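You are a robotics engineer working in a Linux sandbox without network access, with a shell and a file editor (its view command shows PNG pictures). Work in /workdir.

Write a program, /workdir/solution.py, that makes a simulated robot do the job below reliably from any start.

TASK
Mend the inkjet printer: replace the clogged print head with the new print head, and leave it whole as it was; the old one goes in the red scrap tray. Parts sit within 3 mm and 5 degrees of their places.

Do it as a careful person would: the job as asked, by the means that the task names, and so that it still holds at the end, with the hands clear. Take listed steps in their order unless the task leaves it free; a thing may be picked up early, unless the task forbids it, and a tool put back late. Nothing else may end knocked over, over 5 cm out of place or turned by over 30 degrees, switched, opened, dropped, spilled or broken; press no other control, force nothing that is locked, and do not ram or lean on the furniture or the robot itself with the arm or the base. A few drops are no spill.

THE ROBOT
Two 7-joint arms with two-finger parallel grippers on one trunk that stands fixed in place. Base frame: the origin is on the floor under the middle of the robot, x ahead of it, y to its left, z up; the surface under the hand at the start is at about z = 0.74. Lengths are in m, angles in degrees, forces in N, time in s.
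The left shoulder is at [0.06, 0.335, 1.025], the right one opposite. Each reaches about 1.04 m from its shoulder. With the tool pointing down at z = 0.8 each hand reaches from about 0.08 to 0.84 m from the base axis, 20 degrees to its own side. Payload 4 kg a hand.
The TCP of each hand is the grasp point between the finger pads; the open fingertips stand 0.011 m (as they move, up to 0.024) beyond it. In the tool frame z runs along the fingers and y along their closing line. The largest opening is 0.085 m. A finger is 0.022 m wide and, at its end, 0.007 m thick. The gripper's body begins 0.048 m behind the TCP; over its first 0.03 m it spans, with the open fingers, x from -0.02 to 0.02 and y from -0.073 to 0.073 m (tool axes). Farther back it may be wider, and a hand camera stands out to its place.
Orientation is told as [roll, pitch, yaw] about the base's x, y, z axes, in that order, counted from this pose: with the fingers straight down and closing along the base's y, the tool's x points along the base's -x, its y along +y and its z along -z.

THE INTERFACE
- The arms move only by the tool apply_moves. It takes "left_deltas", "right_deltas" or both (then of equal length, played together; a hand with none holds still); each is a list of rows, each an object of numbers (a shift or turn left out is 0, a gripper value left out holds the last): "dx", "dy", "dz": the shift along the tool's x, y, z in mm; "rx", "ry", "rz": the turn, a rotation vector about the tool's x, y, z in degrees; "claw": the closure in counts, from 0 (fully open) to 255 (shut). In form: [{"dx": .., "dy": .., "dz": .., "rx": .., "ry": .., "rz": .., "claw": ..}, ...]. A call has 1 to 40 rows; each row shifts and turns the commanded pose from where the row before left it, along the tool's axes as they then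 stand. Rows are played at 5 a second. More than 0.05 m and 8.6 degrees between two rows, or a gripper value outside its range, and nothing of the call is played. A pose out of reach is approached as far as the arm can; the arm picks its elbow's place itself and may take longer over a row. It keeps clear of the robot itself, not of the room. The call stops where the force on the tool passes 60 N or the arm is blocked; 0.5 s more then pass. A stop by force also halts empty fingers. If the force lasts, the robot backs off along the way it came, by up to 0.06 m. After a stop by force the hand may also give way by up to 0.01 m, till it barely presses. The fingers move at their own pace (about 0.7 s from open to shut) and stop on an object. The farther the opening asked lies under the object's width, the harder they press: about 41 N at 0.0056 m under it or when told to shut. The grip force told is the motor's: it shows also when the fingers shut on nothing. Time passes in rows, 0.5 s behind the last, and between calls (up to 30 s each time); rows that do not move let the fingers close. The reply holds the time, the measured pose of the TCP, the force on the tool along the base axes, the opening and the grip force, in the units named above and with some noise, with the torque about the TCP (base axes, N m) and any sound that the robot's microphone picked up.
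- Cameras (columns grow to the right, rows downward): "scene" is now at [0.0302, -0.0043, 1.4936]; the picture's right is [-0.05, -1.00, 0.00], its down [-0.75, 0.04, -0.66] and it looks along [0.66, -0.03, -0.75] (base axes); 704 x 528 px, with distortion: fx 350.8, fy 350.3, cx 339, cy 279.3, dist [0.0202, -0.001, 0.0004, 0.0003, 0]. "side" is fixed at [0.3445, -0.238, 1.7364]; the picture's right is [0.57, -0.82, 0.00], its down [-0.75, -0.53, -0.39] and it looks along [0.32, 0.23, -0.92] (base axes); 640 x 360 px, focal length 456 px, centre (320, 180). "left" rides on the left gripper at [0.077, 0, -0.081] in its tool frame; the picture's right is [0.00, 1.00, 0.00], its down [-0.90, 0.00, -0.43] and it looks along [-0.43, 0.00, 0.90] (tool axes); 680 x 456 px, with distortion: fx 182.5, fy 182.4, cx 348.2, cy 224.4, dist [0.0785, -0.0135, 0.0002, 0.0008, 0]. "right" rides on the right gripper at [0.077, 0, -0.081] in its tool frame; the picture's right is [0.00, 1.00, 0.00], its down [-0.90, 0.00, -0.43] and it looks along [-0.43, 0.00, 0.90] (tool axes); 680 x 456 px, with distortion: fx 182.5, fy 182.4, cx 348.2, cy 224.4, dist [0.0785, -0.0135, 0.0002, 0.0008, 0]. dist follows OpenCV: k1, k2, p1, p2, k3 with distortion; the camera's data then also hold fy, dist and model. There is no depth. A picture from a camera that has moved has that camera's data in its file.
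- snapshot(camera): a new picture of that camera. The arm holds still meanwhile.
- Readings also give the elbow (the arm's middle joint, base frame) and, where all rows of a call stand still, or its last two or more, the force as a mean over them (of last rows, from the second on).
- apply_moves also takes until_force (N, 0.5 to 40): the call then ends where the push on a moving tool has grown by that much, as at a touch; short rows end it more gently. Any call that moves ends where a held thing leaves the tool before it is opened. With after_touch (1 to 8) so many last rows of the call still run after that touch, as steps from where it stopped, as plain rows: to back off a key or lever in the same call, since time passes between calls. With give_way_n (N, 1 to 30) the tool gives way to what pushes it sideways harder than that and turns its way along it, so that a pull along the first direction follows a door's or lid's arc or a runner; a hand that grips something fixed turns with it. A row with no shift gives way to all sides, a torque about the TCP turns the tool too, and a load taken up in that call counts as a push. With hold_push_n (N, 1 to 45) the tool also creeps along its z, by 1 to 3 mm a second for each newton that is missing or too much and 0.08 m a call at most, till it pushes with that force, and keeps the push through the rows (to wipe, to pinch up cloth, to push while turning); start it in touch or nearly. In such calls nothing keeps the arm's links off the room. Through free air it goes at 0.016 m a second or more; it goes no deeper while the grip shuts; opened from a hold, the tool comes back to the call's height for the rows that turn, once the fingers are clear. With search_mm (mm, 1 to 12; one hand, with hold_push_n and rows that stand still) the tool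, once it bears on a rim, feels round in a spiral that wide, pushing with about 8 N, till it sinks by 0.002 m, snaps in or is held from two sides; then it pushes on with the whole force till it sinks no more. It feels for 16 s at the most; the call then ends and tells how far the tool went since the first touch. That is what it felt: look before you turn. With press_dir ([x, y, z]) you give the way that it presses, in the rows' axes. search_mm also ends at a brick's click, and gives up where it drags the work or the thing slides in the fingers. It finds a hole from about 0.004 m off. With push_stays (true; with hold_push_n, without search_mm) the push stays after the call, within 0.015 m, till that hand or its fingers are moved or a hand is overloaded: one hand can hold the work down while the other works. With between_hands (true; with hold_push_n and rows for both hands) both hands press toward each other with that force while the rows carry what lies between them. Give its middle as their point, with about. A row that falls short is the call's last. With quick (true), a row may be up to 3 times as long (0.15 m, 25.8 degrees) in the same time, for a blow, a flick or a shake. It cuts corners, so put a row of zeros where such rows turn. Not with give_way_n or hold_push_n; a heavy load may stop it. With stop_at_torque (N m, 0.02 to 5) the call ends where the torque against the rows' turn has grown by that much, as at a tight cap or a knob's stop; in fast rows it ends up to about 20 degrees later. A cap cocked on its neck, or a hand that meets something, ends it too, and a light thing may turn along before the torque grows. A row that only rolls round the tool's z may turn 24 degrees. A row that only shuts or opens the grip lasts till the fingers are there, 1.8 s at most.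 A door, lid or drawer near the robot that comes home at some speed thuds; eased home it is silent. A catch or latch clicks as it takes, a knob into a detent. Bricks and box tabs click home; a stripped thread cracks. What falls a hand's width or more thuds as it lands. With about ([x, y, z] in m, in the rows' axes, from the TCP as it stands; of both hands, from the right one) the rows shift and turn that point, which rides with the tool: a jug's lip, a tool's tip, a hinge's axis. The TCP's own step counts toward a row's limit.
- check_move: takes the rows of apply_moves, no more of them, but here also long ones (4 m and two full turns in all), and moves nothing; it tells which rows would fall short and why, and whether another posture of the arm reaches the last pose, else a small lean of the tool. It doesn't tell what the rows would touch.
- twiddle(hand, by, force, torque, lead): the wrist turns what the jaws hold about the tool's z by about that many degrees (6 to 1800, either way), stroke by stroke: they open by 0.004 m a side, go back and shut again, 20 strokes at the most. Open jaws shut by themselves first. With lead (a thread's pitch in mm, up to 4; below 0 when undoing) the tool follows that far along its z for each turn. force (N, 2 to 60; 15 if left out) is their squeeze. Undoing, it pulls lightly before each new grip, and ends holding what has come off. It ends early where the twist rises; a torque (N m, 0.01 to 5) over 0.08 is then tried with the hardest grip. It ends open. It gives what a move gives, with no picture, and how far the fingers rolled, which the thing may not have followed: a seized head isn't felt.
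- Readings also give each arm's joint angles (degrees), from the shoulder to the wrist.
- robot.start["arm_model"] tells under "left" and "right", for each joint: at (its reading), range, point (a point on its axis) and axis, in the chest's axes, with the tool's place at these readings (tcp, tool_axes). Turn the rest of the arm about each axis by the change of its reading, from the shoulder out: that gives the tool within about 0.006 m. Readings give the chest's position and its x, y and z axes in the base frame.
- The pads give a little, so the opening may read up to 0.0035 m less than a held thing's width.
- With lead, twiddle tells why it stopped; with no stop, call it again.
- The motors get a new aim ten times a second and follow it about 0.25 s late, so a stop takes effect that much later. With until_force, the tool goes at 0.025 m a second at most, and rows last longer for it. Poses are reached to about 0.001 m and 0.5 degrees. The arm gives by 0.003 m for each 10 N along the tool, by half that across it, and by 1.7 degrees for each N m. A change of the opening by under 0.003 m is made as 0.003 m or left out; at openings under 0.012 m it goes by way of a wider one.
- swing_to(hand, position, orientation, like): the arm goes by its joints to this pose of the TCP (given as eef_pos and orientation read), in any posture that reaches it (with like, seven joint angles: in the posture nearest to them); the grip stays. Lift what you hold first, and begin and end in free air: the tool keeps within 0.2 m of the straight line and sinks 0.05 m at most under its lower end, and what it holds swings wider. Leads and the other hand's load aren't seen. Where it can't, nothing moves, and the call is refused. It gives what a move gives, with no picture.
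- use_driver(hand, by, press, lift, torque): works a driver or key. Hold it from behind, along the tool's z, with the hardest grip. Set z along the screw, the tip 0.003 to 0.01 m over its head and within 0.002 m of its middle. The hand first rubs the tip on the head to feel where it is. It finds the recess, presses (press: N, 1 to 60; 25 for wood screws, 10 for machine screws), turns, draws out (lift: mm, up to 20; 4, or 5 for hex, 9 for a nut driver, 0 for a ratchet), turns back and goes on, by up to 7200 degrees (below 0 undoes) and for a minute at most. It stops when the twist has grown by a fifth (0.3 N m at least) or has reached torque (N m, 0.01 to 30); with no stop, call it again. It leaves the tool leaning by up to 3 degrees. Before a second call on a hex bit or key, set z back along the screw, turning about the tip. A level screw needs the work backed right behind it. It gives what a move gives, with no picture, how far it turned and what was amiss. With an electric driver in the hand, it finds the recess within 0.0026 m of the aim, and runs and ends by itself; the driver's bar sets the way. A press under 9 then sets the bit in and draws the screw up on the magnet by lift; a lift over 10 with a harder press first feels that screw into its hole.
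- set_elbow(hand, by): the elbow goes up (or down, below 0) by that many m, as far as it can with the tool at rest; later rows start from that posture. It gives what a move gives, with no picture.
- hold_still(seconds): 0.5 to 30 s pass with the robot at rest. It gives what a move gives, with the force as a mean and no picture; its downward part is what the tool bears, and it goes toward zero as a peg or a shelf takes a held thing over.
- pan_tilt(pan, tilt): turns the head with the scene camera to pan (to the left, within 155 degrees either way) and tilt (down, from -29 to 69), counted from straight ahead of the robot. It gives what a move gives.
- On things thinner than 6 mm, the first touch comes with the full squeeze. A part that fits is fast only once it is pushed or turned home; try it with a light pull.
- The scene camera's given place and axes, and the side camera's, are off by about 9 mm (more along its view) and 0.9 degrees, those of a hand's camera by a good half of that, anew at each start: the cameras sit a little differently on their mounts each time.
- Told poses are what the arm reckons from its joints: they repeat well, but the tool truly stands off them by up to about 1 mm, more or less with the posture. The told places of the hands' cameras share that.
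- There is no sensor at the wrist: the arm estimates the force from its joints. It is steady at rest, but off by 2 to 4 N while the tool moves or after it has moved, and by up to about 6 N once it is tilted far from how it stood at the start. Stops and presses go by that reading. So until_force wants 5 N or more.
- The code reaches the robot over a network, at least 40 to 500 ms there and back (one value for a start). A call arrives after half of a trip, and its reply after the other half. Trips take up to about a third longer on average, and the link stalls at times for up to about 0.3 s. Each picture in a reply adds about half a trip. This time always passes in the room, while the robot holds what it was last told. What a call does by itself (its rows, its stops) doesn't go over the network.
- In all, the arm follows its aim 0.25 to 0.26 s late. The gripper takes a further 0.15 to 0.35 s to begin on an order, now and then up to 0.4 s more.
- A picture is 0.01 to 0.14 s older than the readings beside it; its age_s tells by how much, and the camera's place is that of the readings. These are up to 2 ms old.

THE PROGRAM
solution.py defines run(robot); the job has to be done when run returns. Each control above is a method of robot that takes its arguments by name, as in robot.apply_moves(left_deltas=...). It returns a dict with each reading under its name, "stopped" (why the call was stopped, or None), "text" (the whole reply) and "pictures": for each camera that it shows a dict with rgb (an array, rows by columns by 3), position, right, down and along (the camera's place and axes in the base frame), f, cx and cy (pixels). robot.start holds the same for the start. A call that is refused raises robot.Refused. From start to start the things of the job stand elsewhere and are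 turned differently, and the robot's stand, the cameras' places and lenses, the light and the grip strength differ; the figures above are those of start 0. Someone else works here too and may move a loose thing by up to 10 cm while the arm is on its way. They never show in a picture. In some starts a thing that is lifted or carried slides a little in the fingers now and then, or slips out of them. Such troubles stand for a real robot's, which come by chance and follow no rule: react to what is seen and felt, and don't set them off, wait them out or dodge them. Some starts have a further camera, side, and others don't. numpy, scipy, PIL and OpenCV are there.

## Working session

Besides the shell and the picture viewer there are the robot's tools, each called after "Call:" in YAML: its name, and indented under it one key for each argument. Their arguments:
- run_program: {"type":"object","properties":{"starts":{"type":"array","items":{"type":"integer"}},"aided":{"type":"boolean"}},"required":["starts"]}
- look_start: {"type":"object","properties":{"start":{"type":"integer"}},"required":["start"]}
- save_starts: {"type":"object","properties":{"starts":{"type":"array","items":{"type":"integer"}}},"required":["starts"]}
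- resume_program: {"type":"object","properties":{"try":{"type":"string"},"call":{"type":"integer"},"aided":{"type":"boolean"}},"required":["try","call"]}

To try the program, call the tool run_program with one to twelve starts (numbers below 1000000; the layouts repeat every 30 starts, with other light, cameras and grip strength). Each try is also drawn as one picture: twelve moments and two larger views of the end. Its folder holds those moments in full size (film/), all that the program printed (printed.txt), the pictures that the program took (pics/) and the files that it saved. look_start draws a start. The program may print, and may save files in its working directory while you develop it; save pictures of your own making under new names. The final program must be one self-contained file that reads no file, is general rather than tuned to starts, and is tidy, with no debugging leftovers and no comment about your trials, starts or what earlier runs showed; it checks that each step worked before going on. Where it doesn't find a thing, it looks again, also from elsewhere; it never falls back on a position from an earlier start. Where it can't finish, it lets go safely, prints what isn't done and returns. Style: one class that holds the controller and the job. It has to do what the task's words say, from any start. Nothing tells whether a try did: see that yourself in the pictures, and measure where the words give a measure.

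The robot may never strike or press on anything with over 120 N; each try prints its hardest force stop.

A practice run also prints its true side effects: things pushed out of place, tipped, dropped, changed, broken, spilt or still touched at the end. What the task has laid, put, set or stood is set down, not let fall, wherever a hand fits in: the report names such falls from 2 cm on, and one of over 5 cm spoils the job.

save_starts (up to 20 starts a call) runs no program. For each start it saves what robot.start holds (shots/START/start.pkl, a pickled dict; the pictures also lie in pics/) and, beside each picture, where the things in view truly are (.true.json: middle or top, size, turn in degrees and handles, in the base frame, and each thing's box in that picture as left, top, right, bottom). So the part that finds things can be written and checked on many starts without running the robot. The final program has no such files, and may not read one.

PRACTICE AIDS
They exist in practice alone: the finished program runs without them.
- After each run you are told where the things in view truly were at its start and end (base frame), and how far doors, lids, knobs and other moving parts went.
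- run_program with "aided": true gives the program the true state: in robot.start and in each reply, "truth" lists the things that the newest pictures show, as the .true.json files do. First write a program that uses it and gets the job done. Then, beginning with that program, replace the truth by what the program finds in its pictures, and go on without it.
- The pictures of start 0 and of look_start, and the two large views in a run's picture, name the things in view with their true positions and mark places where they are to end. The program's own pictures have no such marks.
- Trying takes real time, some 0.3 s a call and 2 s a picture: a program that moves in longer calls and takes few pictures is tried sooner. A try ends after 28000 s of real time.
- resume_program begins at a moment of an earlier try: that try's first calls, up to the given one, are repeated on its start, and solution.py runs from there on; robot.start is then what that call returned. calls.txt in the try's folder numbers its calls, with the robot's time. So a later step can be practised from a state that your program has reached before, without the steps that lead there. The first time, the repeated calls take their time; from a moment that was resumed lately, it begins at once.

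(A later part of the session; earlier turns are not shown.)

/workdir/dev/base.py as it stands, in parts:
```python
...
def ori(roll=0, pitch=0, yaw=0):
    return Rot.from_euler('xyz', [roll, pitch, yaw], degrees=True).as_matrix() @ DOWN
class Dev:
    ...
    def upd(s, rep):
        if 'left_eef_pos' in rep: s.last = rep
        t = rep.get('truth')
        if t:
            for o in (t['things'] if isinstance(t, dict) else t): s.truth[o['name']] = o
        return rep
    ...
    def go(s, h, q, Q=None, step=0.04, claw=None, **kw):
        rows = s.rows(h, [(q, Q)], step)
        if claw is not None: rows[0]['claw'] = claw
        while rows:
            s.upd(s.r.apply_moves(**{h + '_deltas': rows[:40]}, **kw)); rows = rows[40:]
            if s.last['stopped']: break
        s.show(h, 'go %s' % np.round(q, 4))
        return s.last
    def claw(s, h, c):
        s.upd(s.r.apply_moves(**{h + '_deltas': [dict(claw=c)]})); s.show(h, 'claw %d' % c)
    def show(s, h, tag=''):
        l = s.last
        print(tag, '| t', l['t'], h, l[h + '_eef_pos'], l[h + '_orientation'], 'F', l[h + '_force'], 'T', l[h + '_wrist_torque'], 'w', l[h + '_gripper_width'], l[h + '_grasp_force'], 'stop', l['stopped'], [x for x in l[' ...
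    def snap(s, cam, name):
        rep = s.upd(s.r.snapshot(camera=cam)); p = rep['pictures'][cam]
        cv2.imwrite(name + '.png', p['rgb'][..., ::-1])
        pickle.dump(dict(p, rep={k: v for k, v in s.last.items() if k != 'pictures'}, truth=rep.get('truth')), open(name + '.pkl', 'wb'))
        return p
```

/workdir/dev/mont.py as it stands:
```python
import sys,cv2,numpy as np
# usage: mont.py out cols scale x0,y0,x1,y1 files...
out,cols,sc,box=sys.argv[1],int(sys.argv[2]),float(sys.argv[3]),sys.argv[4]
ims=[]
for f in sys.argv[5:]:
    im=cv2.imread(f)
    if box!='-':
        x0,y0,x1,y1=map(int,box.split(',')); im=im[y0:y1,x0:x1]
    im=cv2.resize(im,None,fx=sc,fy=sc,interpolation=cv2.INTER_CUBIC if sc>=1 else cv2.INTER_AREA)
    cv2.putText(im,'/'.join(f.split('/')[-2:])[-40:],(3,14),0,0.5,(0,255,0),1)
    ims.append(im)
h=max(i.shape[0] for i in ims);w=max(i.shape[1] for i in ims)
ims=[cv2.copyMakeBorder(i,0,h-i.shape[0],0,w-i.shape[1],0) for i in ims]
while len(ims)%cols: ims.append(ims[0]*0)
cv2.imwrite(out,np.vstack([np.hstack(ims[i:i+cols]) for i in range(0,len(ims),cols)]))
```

View /workdir/pics/m.png

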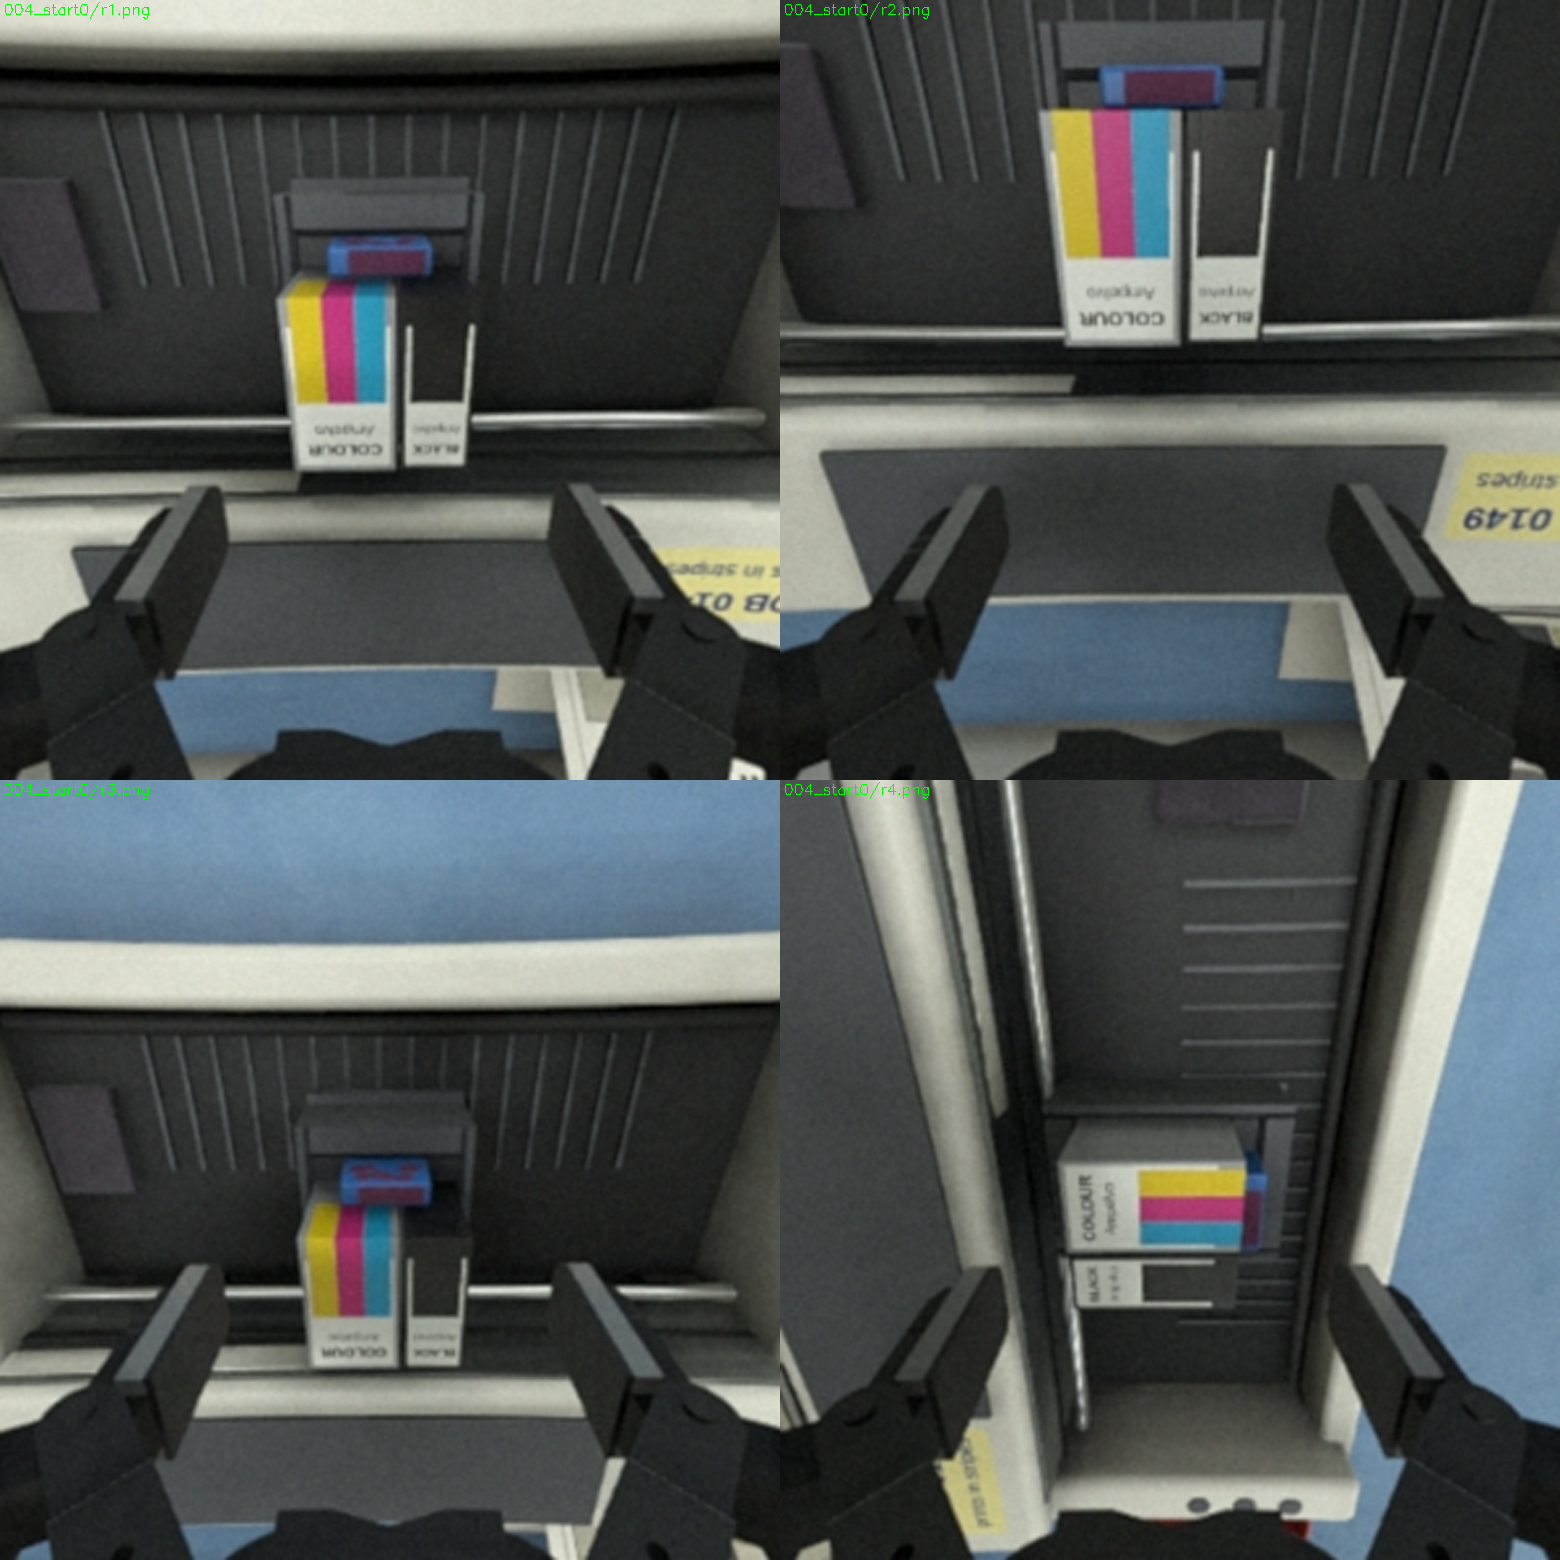

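View /workdir/pics/m2.png

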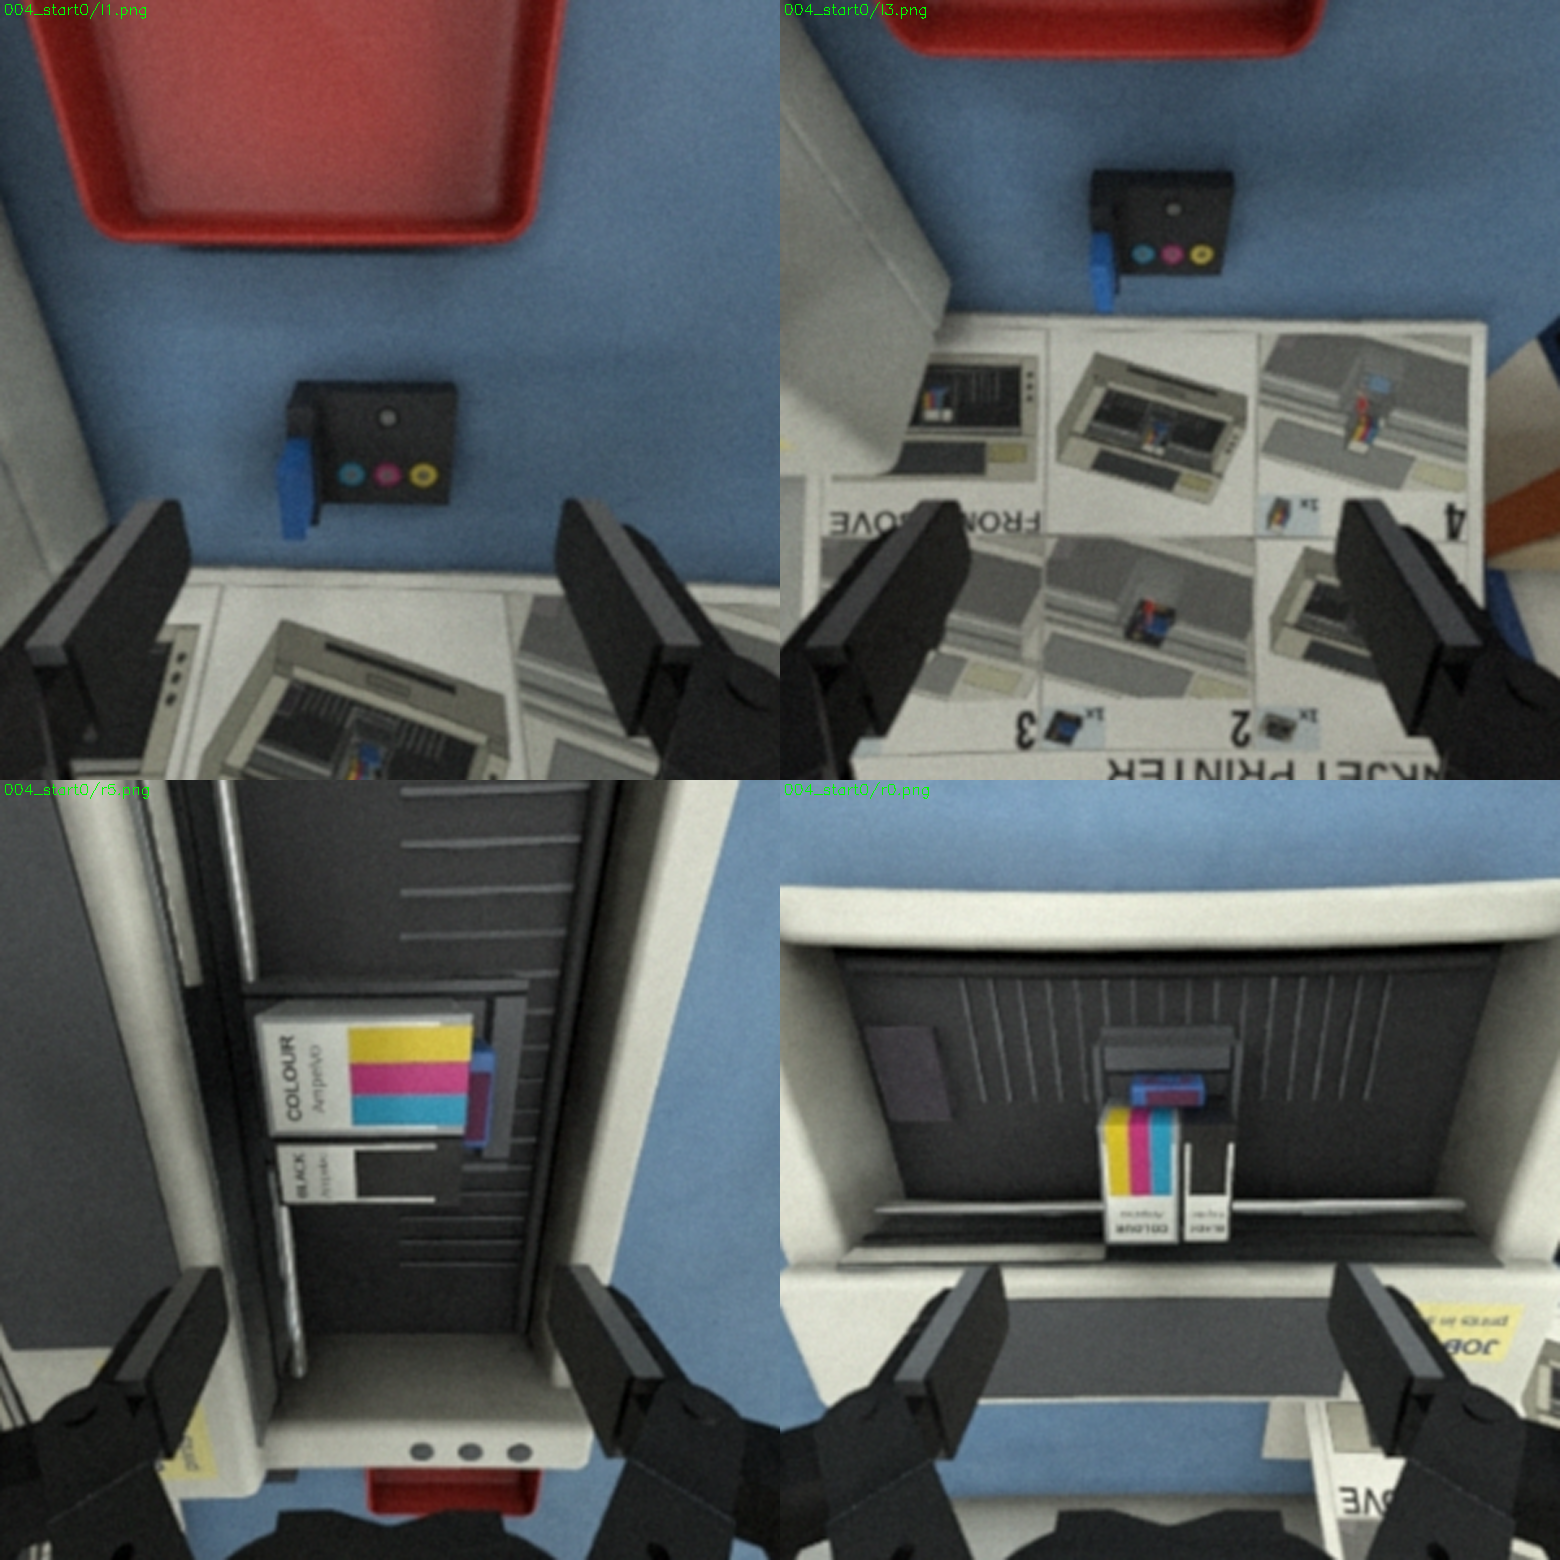

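```bash
cd /workdir; cat > dev/e2.py <<'EOF'
def run(robot):
    d = Dev(robot); h='right'
    C = np.array(d.truth['colour ink cartridge']['centre']); K = np.array(d.truth['black ink cartridge']['centre']); H=np.array(d.truth['clogged print head']['centre'])
    Y=ori(yaw=90)
    d.go(h, [C[0], C[1], 0.93], Y, claw=60)
    for i in range(2):
        d.upd(robot.apply_moves(right_deltas=[{}])); d.show(h,'zero')
    for k in (1,1,1,-1,-1,-1):
        d.upd(robot.apply_moves(right_deltas=[dict(dx=0.5*k)])); d.show(h,'dx %.1f'%(0.5*k))
    d.go(h, [C[0], C[1], 0.93], Y); d.go(h, [C[0], C[1], 0.93], Y)
    d.snap(h,'a0')
    d.go(h, [C[0], C[1], 0.884], Y, step=0.01, until_force=8)
    d.snap(h,'a1')
    d.claw(h,255); print(d.last['text'])
    d.snap(h,'a2')
    for i in range(8):
        d.upd(robot.apply_moves(right_deltas=[dict(dz=-2)])); d.show(h,'pull')
    d.snap(h,'a3'); print(d.truth['colour ink cartridge'],d.truth.get('inkjet printer'))
    d.go(h, [C[0], C[1], 0.95], Y, step=0.015)
    d.snap(h,'a4'); print(d.truth['colour ink cartridge'])
    d.go(h, [0.45, -0.33, 0.95], Y)
    d.go(h, [0.45, -0.33, 0.81], Y)
    d.go(h, [0.45, -0.33, 0.79], Y, step=0.004, until_force=6)
    d.snap(h,'a5'); print(d.truth['colour ink cartridge'])
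    d.claw(h,40)
    d.go(h, [0.45, -0.33, 0.84], Y); d.snap(h,'a6'); print(d.truth['colour ink cartridge'])
    d.go(h, [0.45, -0.33, 0.95], Y)
    d.go(h, [K[0], K[1], 0.93], Y, claw=60); d.go(h, [K[0], K[1], 0.93], Y); d.snap(h,'b0')
    d.go(h, [K[0], K[1], 0.884], Y, step=0.01, until_force=8)
    d.claw(h,255); d.snap(h,'b2')
    for i in range(8):
        d.upd(robot.apply_moves(right_deltas=[dict(dz=-2)])); d.show(h,'pull')
    d.go(h, [K[0], K[1], 0.95], Y, step=0.015)
    d.snap(h,'b4'); print(d.truth['black ink cartridge'])
    d.go(h, [0.45, -0.23, 0.95], Y)
    d.go(h, [0.45, -0.23, 0.81], Y)
    d.go(h, [0.45, -0.23, 0.79], Y, step=0.004, until_force=6)
    d.claw(h,40)
    d.go(h, [0.45, -0.23, 0.84], Y); d.snap(h,'b6'); print(d.truth['black ink cartridge'])
    d.go(h, [0.45, -0.23, 0.95], Y)
    d.go(h, [H[0], H[1], 0.93], Y, claw=0)
    d.go(h, [H[0], H[1], 0.885], Y); d.snap(h,'c0')
    d.go(h, [H[0], H[1]+0.06, 0.885], Y); d.snap(h,'c1')
    d.go(h, [H[0], H[1], 0.90], ori()); 
    d.go(h, [H[0]+0.06, H[1], 0.89], ori()); d.snap(h,'c2')
    d.go(h, [H[0], H[1], 0.885], ori()); d.snap(h,'c3')
    d.go(h, [H[0], H[1], 0.90], ori(yaw=90)); d.go(h, [H[0], H[1], 0.90], ori(yaw=179)); d.snap(h,'c4')
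    d.go(h, [H[0]-0.05, H[1], 0.885], ori(yaw=179)); d.snap(h,'c5')
EOF
cat dev/base.py dev/e2.py > solution.py
```

```text
(no output)
```

Call:
run_program:
  starts: [0]
  aided: true

```text
start 0: the program ran to its end; ended at 97 s after 73 calls; force stops 0; side effects: none; picture: runs/005_start0/film.png
truly, at the start (base frame, m): new print head middle [0.768, 0.072, 0.765], turned -1.0 degrees; black ink cartridge middle [0.671, -0.224, 0.85], turned -90.0 degrees; colour ink cartridge middle [0.671, -0.251, 0.85], turned -90.0 degrees; clogged print head middle [0.666, -0.24, 0.835], turned -90.0 degrees; scrap tray top [0.62, 0.055, 0.744], turned -90.0 degrees; red scrap tray middle [0.62, 0.055, 0.755], turned -90.0 degrees; inkjet printer middle [0.69, -0.24, 0.802], turned -90.0 degrees; key cap middle [0.573, -0.661, 0.746], turned -116.0 degrees; key cap middle [0.632, -0.662, 0.746], turned -125.0 degrees
truly, at the end (base frame, m): new print head middle [0.768, 0.072, 0.765], turned -1.0 degrees; black ink cartridge middle [0.451, -0.23, 0.766], turned -90.0 degrees; colour ink cartridge middle [0.451, -0.329, 0.766], turned -90.0 degrees; clogged print head middle [0.666, -0.24, 0.835], turned -90.0 degrees; scrap tray top [0.62, 0.055, 0.744], turned -90.0 degrees; inkjet printer middle [0.69, -0.24, 0.802], turned -90.0 degrees; red scrap tray middle [0.62, 0.055, 0.755], turned -90.0 degrees; leaflet middle [0.938, 0.063, 0.873], turned -92.0 degrees; key cap middle [0.632, -0.662, 0.746], turned -125.0 degrees; key cap middle [0.573, -0.661, 0.746], turned -116.0 degrees
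, -0.2287, 0.9489] [0.1, 0.2, 90.0] F [1.5, -0.9, -1.0] T [0.18, 0.1, 0.14] w 0.0532 40.8 stop None []
go [ 0.45 -0.23  0.81] | t 68.3 right [0.4505, -0.2304, 0.8097] [-0.1, -0.2, 90.0] F [1.7, -0.2, -1.2] T [0.08, 0.17, -0.02] w 0.0532 40.1 stop None []
go [ 0.45 -0.23  0.79] | t 70.0 right [0.4511, -0.2304, 0.8008] [-0.1, -0.1, 90.1] F [1.0, 0.3, 1.2] T [0.01, 0.17, 0.0] w 0.0532 40.3 stop stopped in row 4 (right hand): the force on the tool changed by as much as was asked; the commanded pose now lies on the row's line, as far along as the tool got []
claw 40 | t 71.6 right [0.4511, -0.2304, 0.8008] [-0.1, -0.1, 90.1] F [1.3, 0.5, 0.7] T [0.05, 0.18, 0.01] w 0.0721 0.0 stop None []
go [ 0.45 -0.23  0.84] | t 72.6 right [0.449, -0.2295, 0.8406] [-0.3, -0.2, 90.0] F [1.9, -0.4, -0.1] T [0.17, 0.19, 0.01] w 0.0721 0.2 stop None []
{'name': 'black ink cartridge', 'centre': [0.451, -0.23, 0.766], 'size': [0.021, 0.053, 0.052], 'yaw': -90.0, 'tilt': 0, 'foot_top_z': [0.74, 0.792]}
go [ 0.45 -0.23  0.95] | t 74.6 right [0.4505, -0.2297, 0.9504] [0.0, 0.3, 89.9] F [1.2, -1.0, -0.4] T [0.13, -0.03, 0.01] w 0.0721 0.1 stop None []
go [ 0.666 -0.24   0.93 ] | t 76.6 right [0.6667, -0.2395, 0.9283] [0.4, 0.4, 89.9] F [1.4, -0.9, -1.2] T [0.09, 0.13, -0.06] w 0.0848 0.0 stop None []
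go [ 0.666 -0.24   0.885] | t 77.8 right [0.6656, -0.2399, 0.8849] [-0.3, -0.2, 90.0] F [1.8, -1.6, 1.1] T [0.27, 0.1, 0.07] w 0.0848 0.0 stop None []
go [ 0.666 -0.18   0.885] | t 79.4 right [0.6655, -0.1802, 0.8854] [0.1, -0.1, 90.2] F [-0.1, -1.0, -0.7] T [0.16, -0.12, 0.03] w 0.0848 0.1 stop None []
go [ 0.666 -0.24   0.9  ] | t 83.0 right [0.6663, -0.2386, 0.8987] [0.0, -0.1, 0.0] F [0.8, -1.9, -0.3] T [0.31, -0.07, -0.1] w 0.0848 0.0 stop None []
go [ 0.726 -0.24   0.89 ] | t 84.3 right [0.7251, -0.241, 0.8906] [0.0, 0.0, -0.2] F [0.2, -0.6, 0.0] T [0.08, -0.01, 0.03] w 0.0848 0.0 stop None []
go [ 0.666 -0.24   0.885] | t 86.7 right [0.6674, -0.2401, 0.8855] [0.0, 0.1, -0.2] F [1.3, -0.5, 1.3] T [0.06, 0.05, 0.02] w 0.0848 0.0 stop None []
go [ 0.666 -0.24   0.9  ] | t 91.1 right [0.665, -0.2399, 0.8996] [0.1, 0.0, 90.1] F [2.4, 0.2, -0.3] T [0.03, 0.23, 0.12] w 0.0848 0.1 stop None []
go [ 0.666 -0.24   0.9  ] | t 94.2 right [0.6661, -0.2405, 0.899] [0.1, 0.2, 179.2] F [1.9, 0.5, 0.8] T [-0.04, 0.35, 0.07] w 0.0848 0.1 stop None []
go [ 0.616 -0.24   0.885] | t 96.0 right [0.6156, -0.2394, 0.8856] [0.0, 0.2, 179.1] F [1.0, 0.5, -0.7] T [-0.2, 0.07, 0.11] w 0.0848 0.0 stop None []
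```

```bash
cd /workdir; R=runs/005_start0; grep -v "^left\|^chest\|^head" $R/printed.txt | cut -c1-220 | head -62;  python3 dev/mont.py pics/m.png 3 2.2 200,130,500,430 $R/a0.png $R/a1.png $R/a2.png $R/a4.png $R/a6.png $R/b2.png; python3 dev/mont.py pics/m2.png 3 2.9 230,120,460,350 $R/c?.png
```

```text
go [ 0.671 -0.251  0.93 ] | t 3.3 right [0.6707, -0.2516, 0.9304] [0.0, 0.0, 90.1] F [0.5, -1.0, -0.6] T [0.09, -0.06, 0.17] w 0.0651 0.1 stop None []
zero | t 4.3 right [0.6704, -0.252, 0.9301] [0.0, 0.0, 90.0] F [0.6, -1.6, 0.0] T [0.15, -0.09, 0.16] w 0.0651 0.1 stop None []
zero | t 5.2 right [0.6704, -0.252, 0.93] [0.0, 0.0, 90.0] F [0.6, -1.6, -0.1] T [0.14, -0.08, 0.17] w 0.0651 0.0 stop None []
dx 0.5 | t 6.3 right [0.6705, -0.252, 0.93] [0.0, 0.0, 90.0] F [0.6, -1.6, -0.1] T [0.16, -0.08, 0.16] w 0.0651 0.1 stop None []
dx 0.5 | t 7.3 right [0.6704, -0.2532, 0.93] [0.0, 0.0, 90.0] F [1.2, 0.4, 1.2] T [-0.04, 0.07, 0.19] w 0.0651 0.1 stop None []
dx 0.5 | t 8.3 right [0.6704, -0.2531, 0.9302] [0.0, 0.0, 90.0] F [1.2, 0.4, 1.2] T [-0.04, 0.06, 0.19] w 0.0651 0.1 stop None []
dx -0.5 | t 9.3 right [0.6704, -0.2531, 0.9301] [0.0, 0.0, 90.0] F [1.2, 0.4, 1.2] T [-0.05, 0.07, 0.2] w 0.0651 0.0 stop None []
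dx -0.5 | t 10.3 right [0.6708, -0.2519, 0.9305] [0.0, 0.0, 90.0] F [0.3, 0.6, 0.2] T [-0.07, -0.07, 0.18] w 0.0651 0.0 stop None []
dx -0.5 | t 11.4 right [0.6707, -0.2519, 0.9303] [0.0, 0.0, 90.0] F [0.4, 0.5, 0.2] T [-0.05, -0.06, 0.18] w 0.0651 0.1 stop None []
go [ 0.671 -0.251  0.93 ] | t 12.4 right [0.6705, -0.2507, 0.9304] [0.0, 0.0, 90.0] F [1.7, -0.3, 0.1] T [0.12, 0.14, 0.11] w 0.0651 0.1 stop None []
go [ 0.671 -0.251  0.93 ] | t 13.4 right [0.6718, -0.2509, 0.93] [0.0, 0.0, 90.0] F [0.3, -1.3, -0.6] T [0.21, -0.1, 0.01] w 0.0651 0.1 stop None []
go [ 0.671 -0.251  0.884] | t 16.6 right [0.6709, -0.2514, 0.8839] [0.0, 0.0, 90.0] F [1.6, 0.0, -0.4] T [-0.05, 0.38, 0.16] w 0.0651 0.1 stop None []
claw 255 | t 19.0 right [0.6707, -0.2516, 0.8843] [0.0, 0.0, 90.0] F [1.1, -0.5, 2.0] T [0.0, 0.35, 0.17] w 0.0532 40.7 stop None []
t: 19.0
right_eef_pos: [0.6707, -0.2516, 0.8843]
right_orientation: [0.0, 0.0, 90.0]
right_force: [1.1, -0.5, 2.0]
right_mean force: [1.2, -0.34, 0.57]
right_wrist_torque: [0.0, 0.35, 0.17]
right_gripper_width: 0.0532
right_grasp_force: 40.7
right_joint angles: [23.2, 52.6, 37.5, 61.0, -30.0, 75.2, -79.7]
right_elbow: [0.372, -0.2041, 1.2768]
right joints allow a turn about the tool's z of: [110.0, -290.0]
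pull | t 20.5 right [0.6707, -0.2516, 0.8843] [0.0, 0.0, 90.0] F [2.1, -0.4, -2.0] T [-0.01, 0.32, 0.17] w 0.0532 40.5 stop None []
pull | t 21.5 right [0.6707, -0.2516, 0.8843] [0.0, 0.0, 90.0] F [2.5, -0.2, -7.2] T [0.01, 0.28, 0.17] w 0.0532 40.2 stop None []
pull | t 22.5 right [0.6707, -0.2516, 0.8843] [0.1, 0.0, 90.0] F [2.3, -0.2, -12.9] T [0.02, 0.27, 0.18] w 0.0532 40.6 stop None []
pull | t 23.6 right [0.6707, -0.2516, 0.8843] [0.1, 0.0, 90.0] F [2.5, 0.2, -15.9] T [0.04, 0.24, 0.17] w 0.0532 40.3 stop None []
pull | t 25.4 right [0.6703, -0.2511, 0.8921] [0.1, 0.0, 90.0] F [0.9, -0.9, 0.1] T [0.13, 0.01, 0.1] w 0.0532 41.0 stop None ['heard: pop']
pull | t 27.2 right [0.6703, -0.2509, 0.895] [0.1, 0.0, 90.0] F [1.5, -0.2, -0.4] T [-0.03, 0.08, -0.02] w 0.0532 40.6 stop None []
pull | t 28.2 right [0.6705, -0.2511, 0.8976] [0.0, 0.0, 90.0] F [0.5, -0.5, -1.5] T [0.08, -0.04, 0.08] w 0.0532 40.8 stop None []
pull | t 29.1 right [0.6708, -0.2512, 0.8992] [0.0, 0.0, 90.0] F [2.4, 0.2, -1.6] T [-0.09, 0.26, -0.04] w 0.0532 40.3 stop None []
{'name': 'colour ink cartridge', 'centre': [0.671, -0.25, 0.865], 'size': [0.031, 0.053, 0.052], 'yaw': -90.0, 'tilt': 0, 'foot_top_z': [0.839, 0.892]} {'name': 'inkjet printer', 'centre': [0.69, -0.24, 0.802], 'size': [
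go [ 0.671 -0.251  0.95 ] | t 31.2 right [0.6708, -0.2514, 0.9511] [0.0, 0.0, 90.0] F [1.2, -1.3, -0.4] T [0.16, 0.07, 0.04] w 0.0532 40.8 stop None []
{'name': 'colour ink cartridge', 'centre': [0.671, -0.251, 0.917], 'size': [0.031, 0.053, 0.052], 'yaw': -90.0, 'tilt': 0, 'foot_top_z': [0.89, 0.943]}
go [ 0.45 -0.33  0.95] | t 34.5 right [0.4512, -0.3299, 0.9489] [0.1, -0.1, 90.0] F [1.6, 0.0, -1.4] T [-0.05, 0.22, 0.01] w 0.0532 40.5 stop None []
go [ 0.45 -0.33  0.81] | t 36.2 right [0.4498, -0.3301, 0.8103] [-0.1, 0.0, 90.0] F [2.4, 0.2, -1.5] T [0.04, 0.28, 0.09] w 0.0532 40.5 stop None []
go [ 0.45 -0.33  0.79] | t 38.0 right [0.4501, -0.3297, 0.8001] [-0.1, 0.0, 90.0] F [0.9, 0.7, 0.9] T [0.06, -0.01, 0.09] w 0.0532 40.8 stop stopped in row 5 (right hand): the force on the tool changed by as much as was 
{'name': 'colour ink cartridge', 'centre': [0.451, -0.329, 0.766], 'size': [0.031, 0.053, 0.052], 'yaw': -90.0, 'tilt': 0, 'foot_top_z': [0.74, 0.792]}
claw 40 | t 40.7 right [0.4494, -0.3299, 0.8] [-0.1, 0.0, 90.0] F [0.7, 0.3, 0.9] T [0.06, 0.0, 0.08] w 0.0721 0.1 stop None []
go [ 0.45 -0.33  0.84] | t 41.9 right [0.4496, -0.33, 0.8404] [-0.2, 0.0, 90.0] F [1.6, -0.6, 0.1] T [0.24, 0.08, -0.05] w 0.0721 0.1 stop None []
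{'name': 'colour ink cartridge', 'centre': [0.451, -0.329, 0.766], 'size': [0.031, 0.053, 0.052], 'yaw': -90.0, 'tilt': 0, 'foot_top_z': [0.74, 0.792]}
go [ 0.45 -0.33  0.95] | t 44.0 right [0.4501, -0.33, 0.9494] [0.2, -0.1, 90.0] F [1.4, -0.9, 0.8] T [0.17, 0.24, 0.09] w 0.0721 0.1 stop None []
go [ 0.671 -0.224  0.93 ] | t 46.3 right [0.6716, -0.2241, 0.9289] [0.3, 0.0, 90.0] F [0.0, 1.0, 0.0] T [-0.14, -0.04, 0.0] w 0.0651 0.1 stop None []
go [ 0.671 -0.224  0.93 ] | t 47.2 right [0.6716, -0.2239, 0.9305] [-0.3, 0.0, 90.0] F [0.7, -0.4, 0.7] T [0.1, 0.03, -0.13] w 0.0651 0.1 stop None []
go [ 0.671 -0.224  0.884] | t 50.3 right [0.6703, -0.2241, 0.8846] [0.2, 0.0, 90.0] F [1.5, -0.3, -0.1] T [0.03, 0.17, 0.16] w 0.0651 0.0 stop None []
claw 255 | t 52.2 right [0.671, -0.2242, 0.8848] [0.1, 0.0, 90.0] F [1.2, 0.1, 2.3] T [-0.04, 0.15, 0.16] w 0.0532 40.3 stop None []
pull | t 53.7 right [0.671, -0.2242, 0.8848] [0.1, 0.0, 90.0] F [2.0, 0.2, -1.7] T [-0.02, 0.1, 0.16] w 0.0532 40.6 stop None []
pull | t 54.7 right [0.671, -0.2242, 0.8848] [0.1, 0.0, 90.0] F [2.3, 0.2, -6.9] T [-0.02, 0.07, 0.16] w 0.0532 40.7 stop None []
pull | t 55.8 right [0.671, -0.2242, 0.8848] [0.1, 0.0, 90.0] F [2.2, 0.3, -12.6] T [0.0, 0.05, 0.17] w 0.0532 40.1 stop None []
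pull | t 56.9 right [0.671, -0.2242, 0.8848] [0.1, 0.0, 90.0] F [2.2, 0.7, -15.9] T [0.02, 0.03, 0.14] w 0.0532 40.7 stop None []
pull | t 58.6 right [0.6706, -0.2244, 0.893] [0.0, 0.0, 90.1] F [1.4, -0.9, -0.4] T [0.14, 0.03, 0.11] w 0.0532 40.4 stop None ['heard: pop']
pull | t 60.4 right [0.6707, -0.2244, 0.8968] [0.1, 0.0, 90.0] F [1.8, -0.6, -0.2] T [0.16, 0.13, 0.05] w 0.0532 41.0 stop None []
pull | t 61.4 right [0.6703, -0.2244, 0.8985] [0.1, 0.0, 90.0] F [1.6, -0.1, -0.6] T [0.1, 0.11, 0.06] w 0.0532 40.6 stop None []
pull | t 62.4 right [0.6705, -0.2243, 0.9005] [0.1, 0.0, 90.0] F [1.9, -0.5, -1.0] T [0.11, 0.21, 0.07] w 0.0532 40.1 stop None []
go [ 0.671 -0.224  0.95 ] | t 64.0 right [0.6712, -0.2244, 0.9504] [0.1, 0.0, 90.0] F [1.3, -0.8, -0.1] T [0.12, 0.06, 0.1] w 0.0532 40.3 stop None []
{'name': 'black ink cartridge', 'centre': [0.671, -0.224, 0.915], 'size': [0.021, 0.053, 0.052], 'yaw': -90.0, 'tilt': 1, 'foot_top_z': [0.889, 0.941]}
go [ 0.45 -0.23  0.95] | t 66.6 right [0.4496, -0.2287, 0.9489] [0.1, 0.2, 90.0] F [1.5, -0.9, -1.0] T [0.18, 0.1, 0.14] w 0.0532 40.8 stop None []
go [ 0.45 -0.23  0.81] | t 68.3 right [0.4505, -0.2304, 0.8097] [-0.1, -0.2, 90.0] F [1.7, -0.2, -1.2] T [0.08, 0.17, -0.02] w 0.0532 40.1 stop None []
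go [ 0.45 -0.23  0.79] | t 70.0 right [0.4511, -0.2304, 0.8008] [-0.1, -0.1, 90.1] F [1.0, 0.3, 1.2] T [0.01, 0.17, 0.0] w 0.0532 40.3 stop stopped in row 4 (right hand): the force on the tool changed by as much as was a
claw 40 | t 71.6 right [0.4511, -0.2304, 0.8008] [-0.1, -0.1, 90.1] F [1.3, 0.5, 0.7] T [0.05, 0.18, 0.01] w 0.0721 0.0 stop None []
go [ 0.45 -0.23  0.84] | t 72.6 right [0.449, -0.2295, 0.8406] [-0.3, -0.2, 90.0] F [1.9, -0.4, -0.1] T [0.17, 0.19, 0.01] w 0.0721 0.2 stop None []
```

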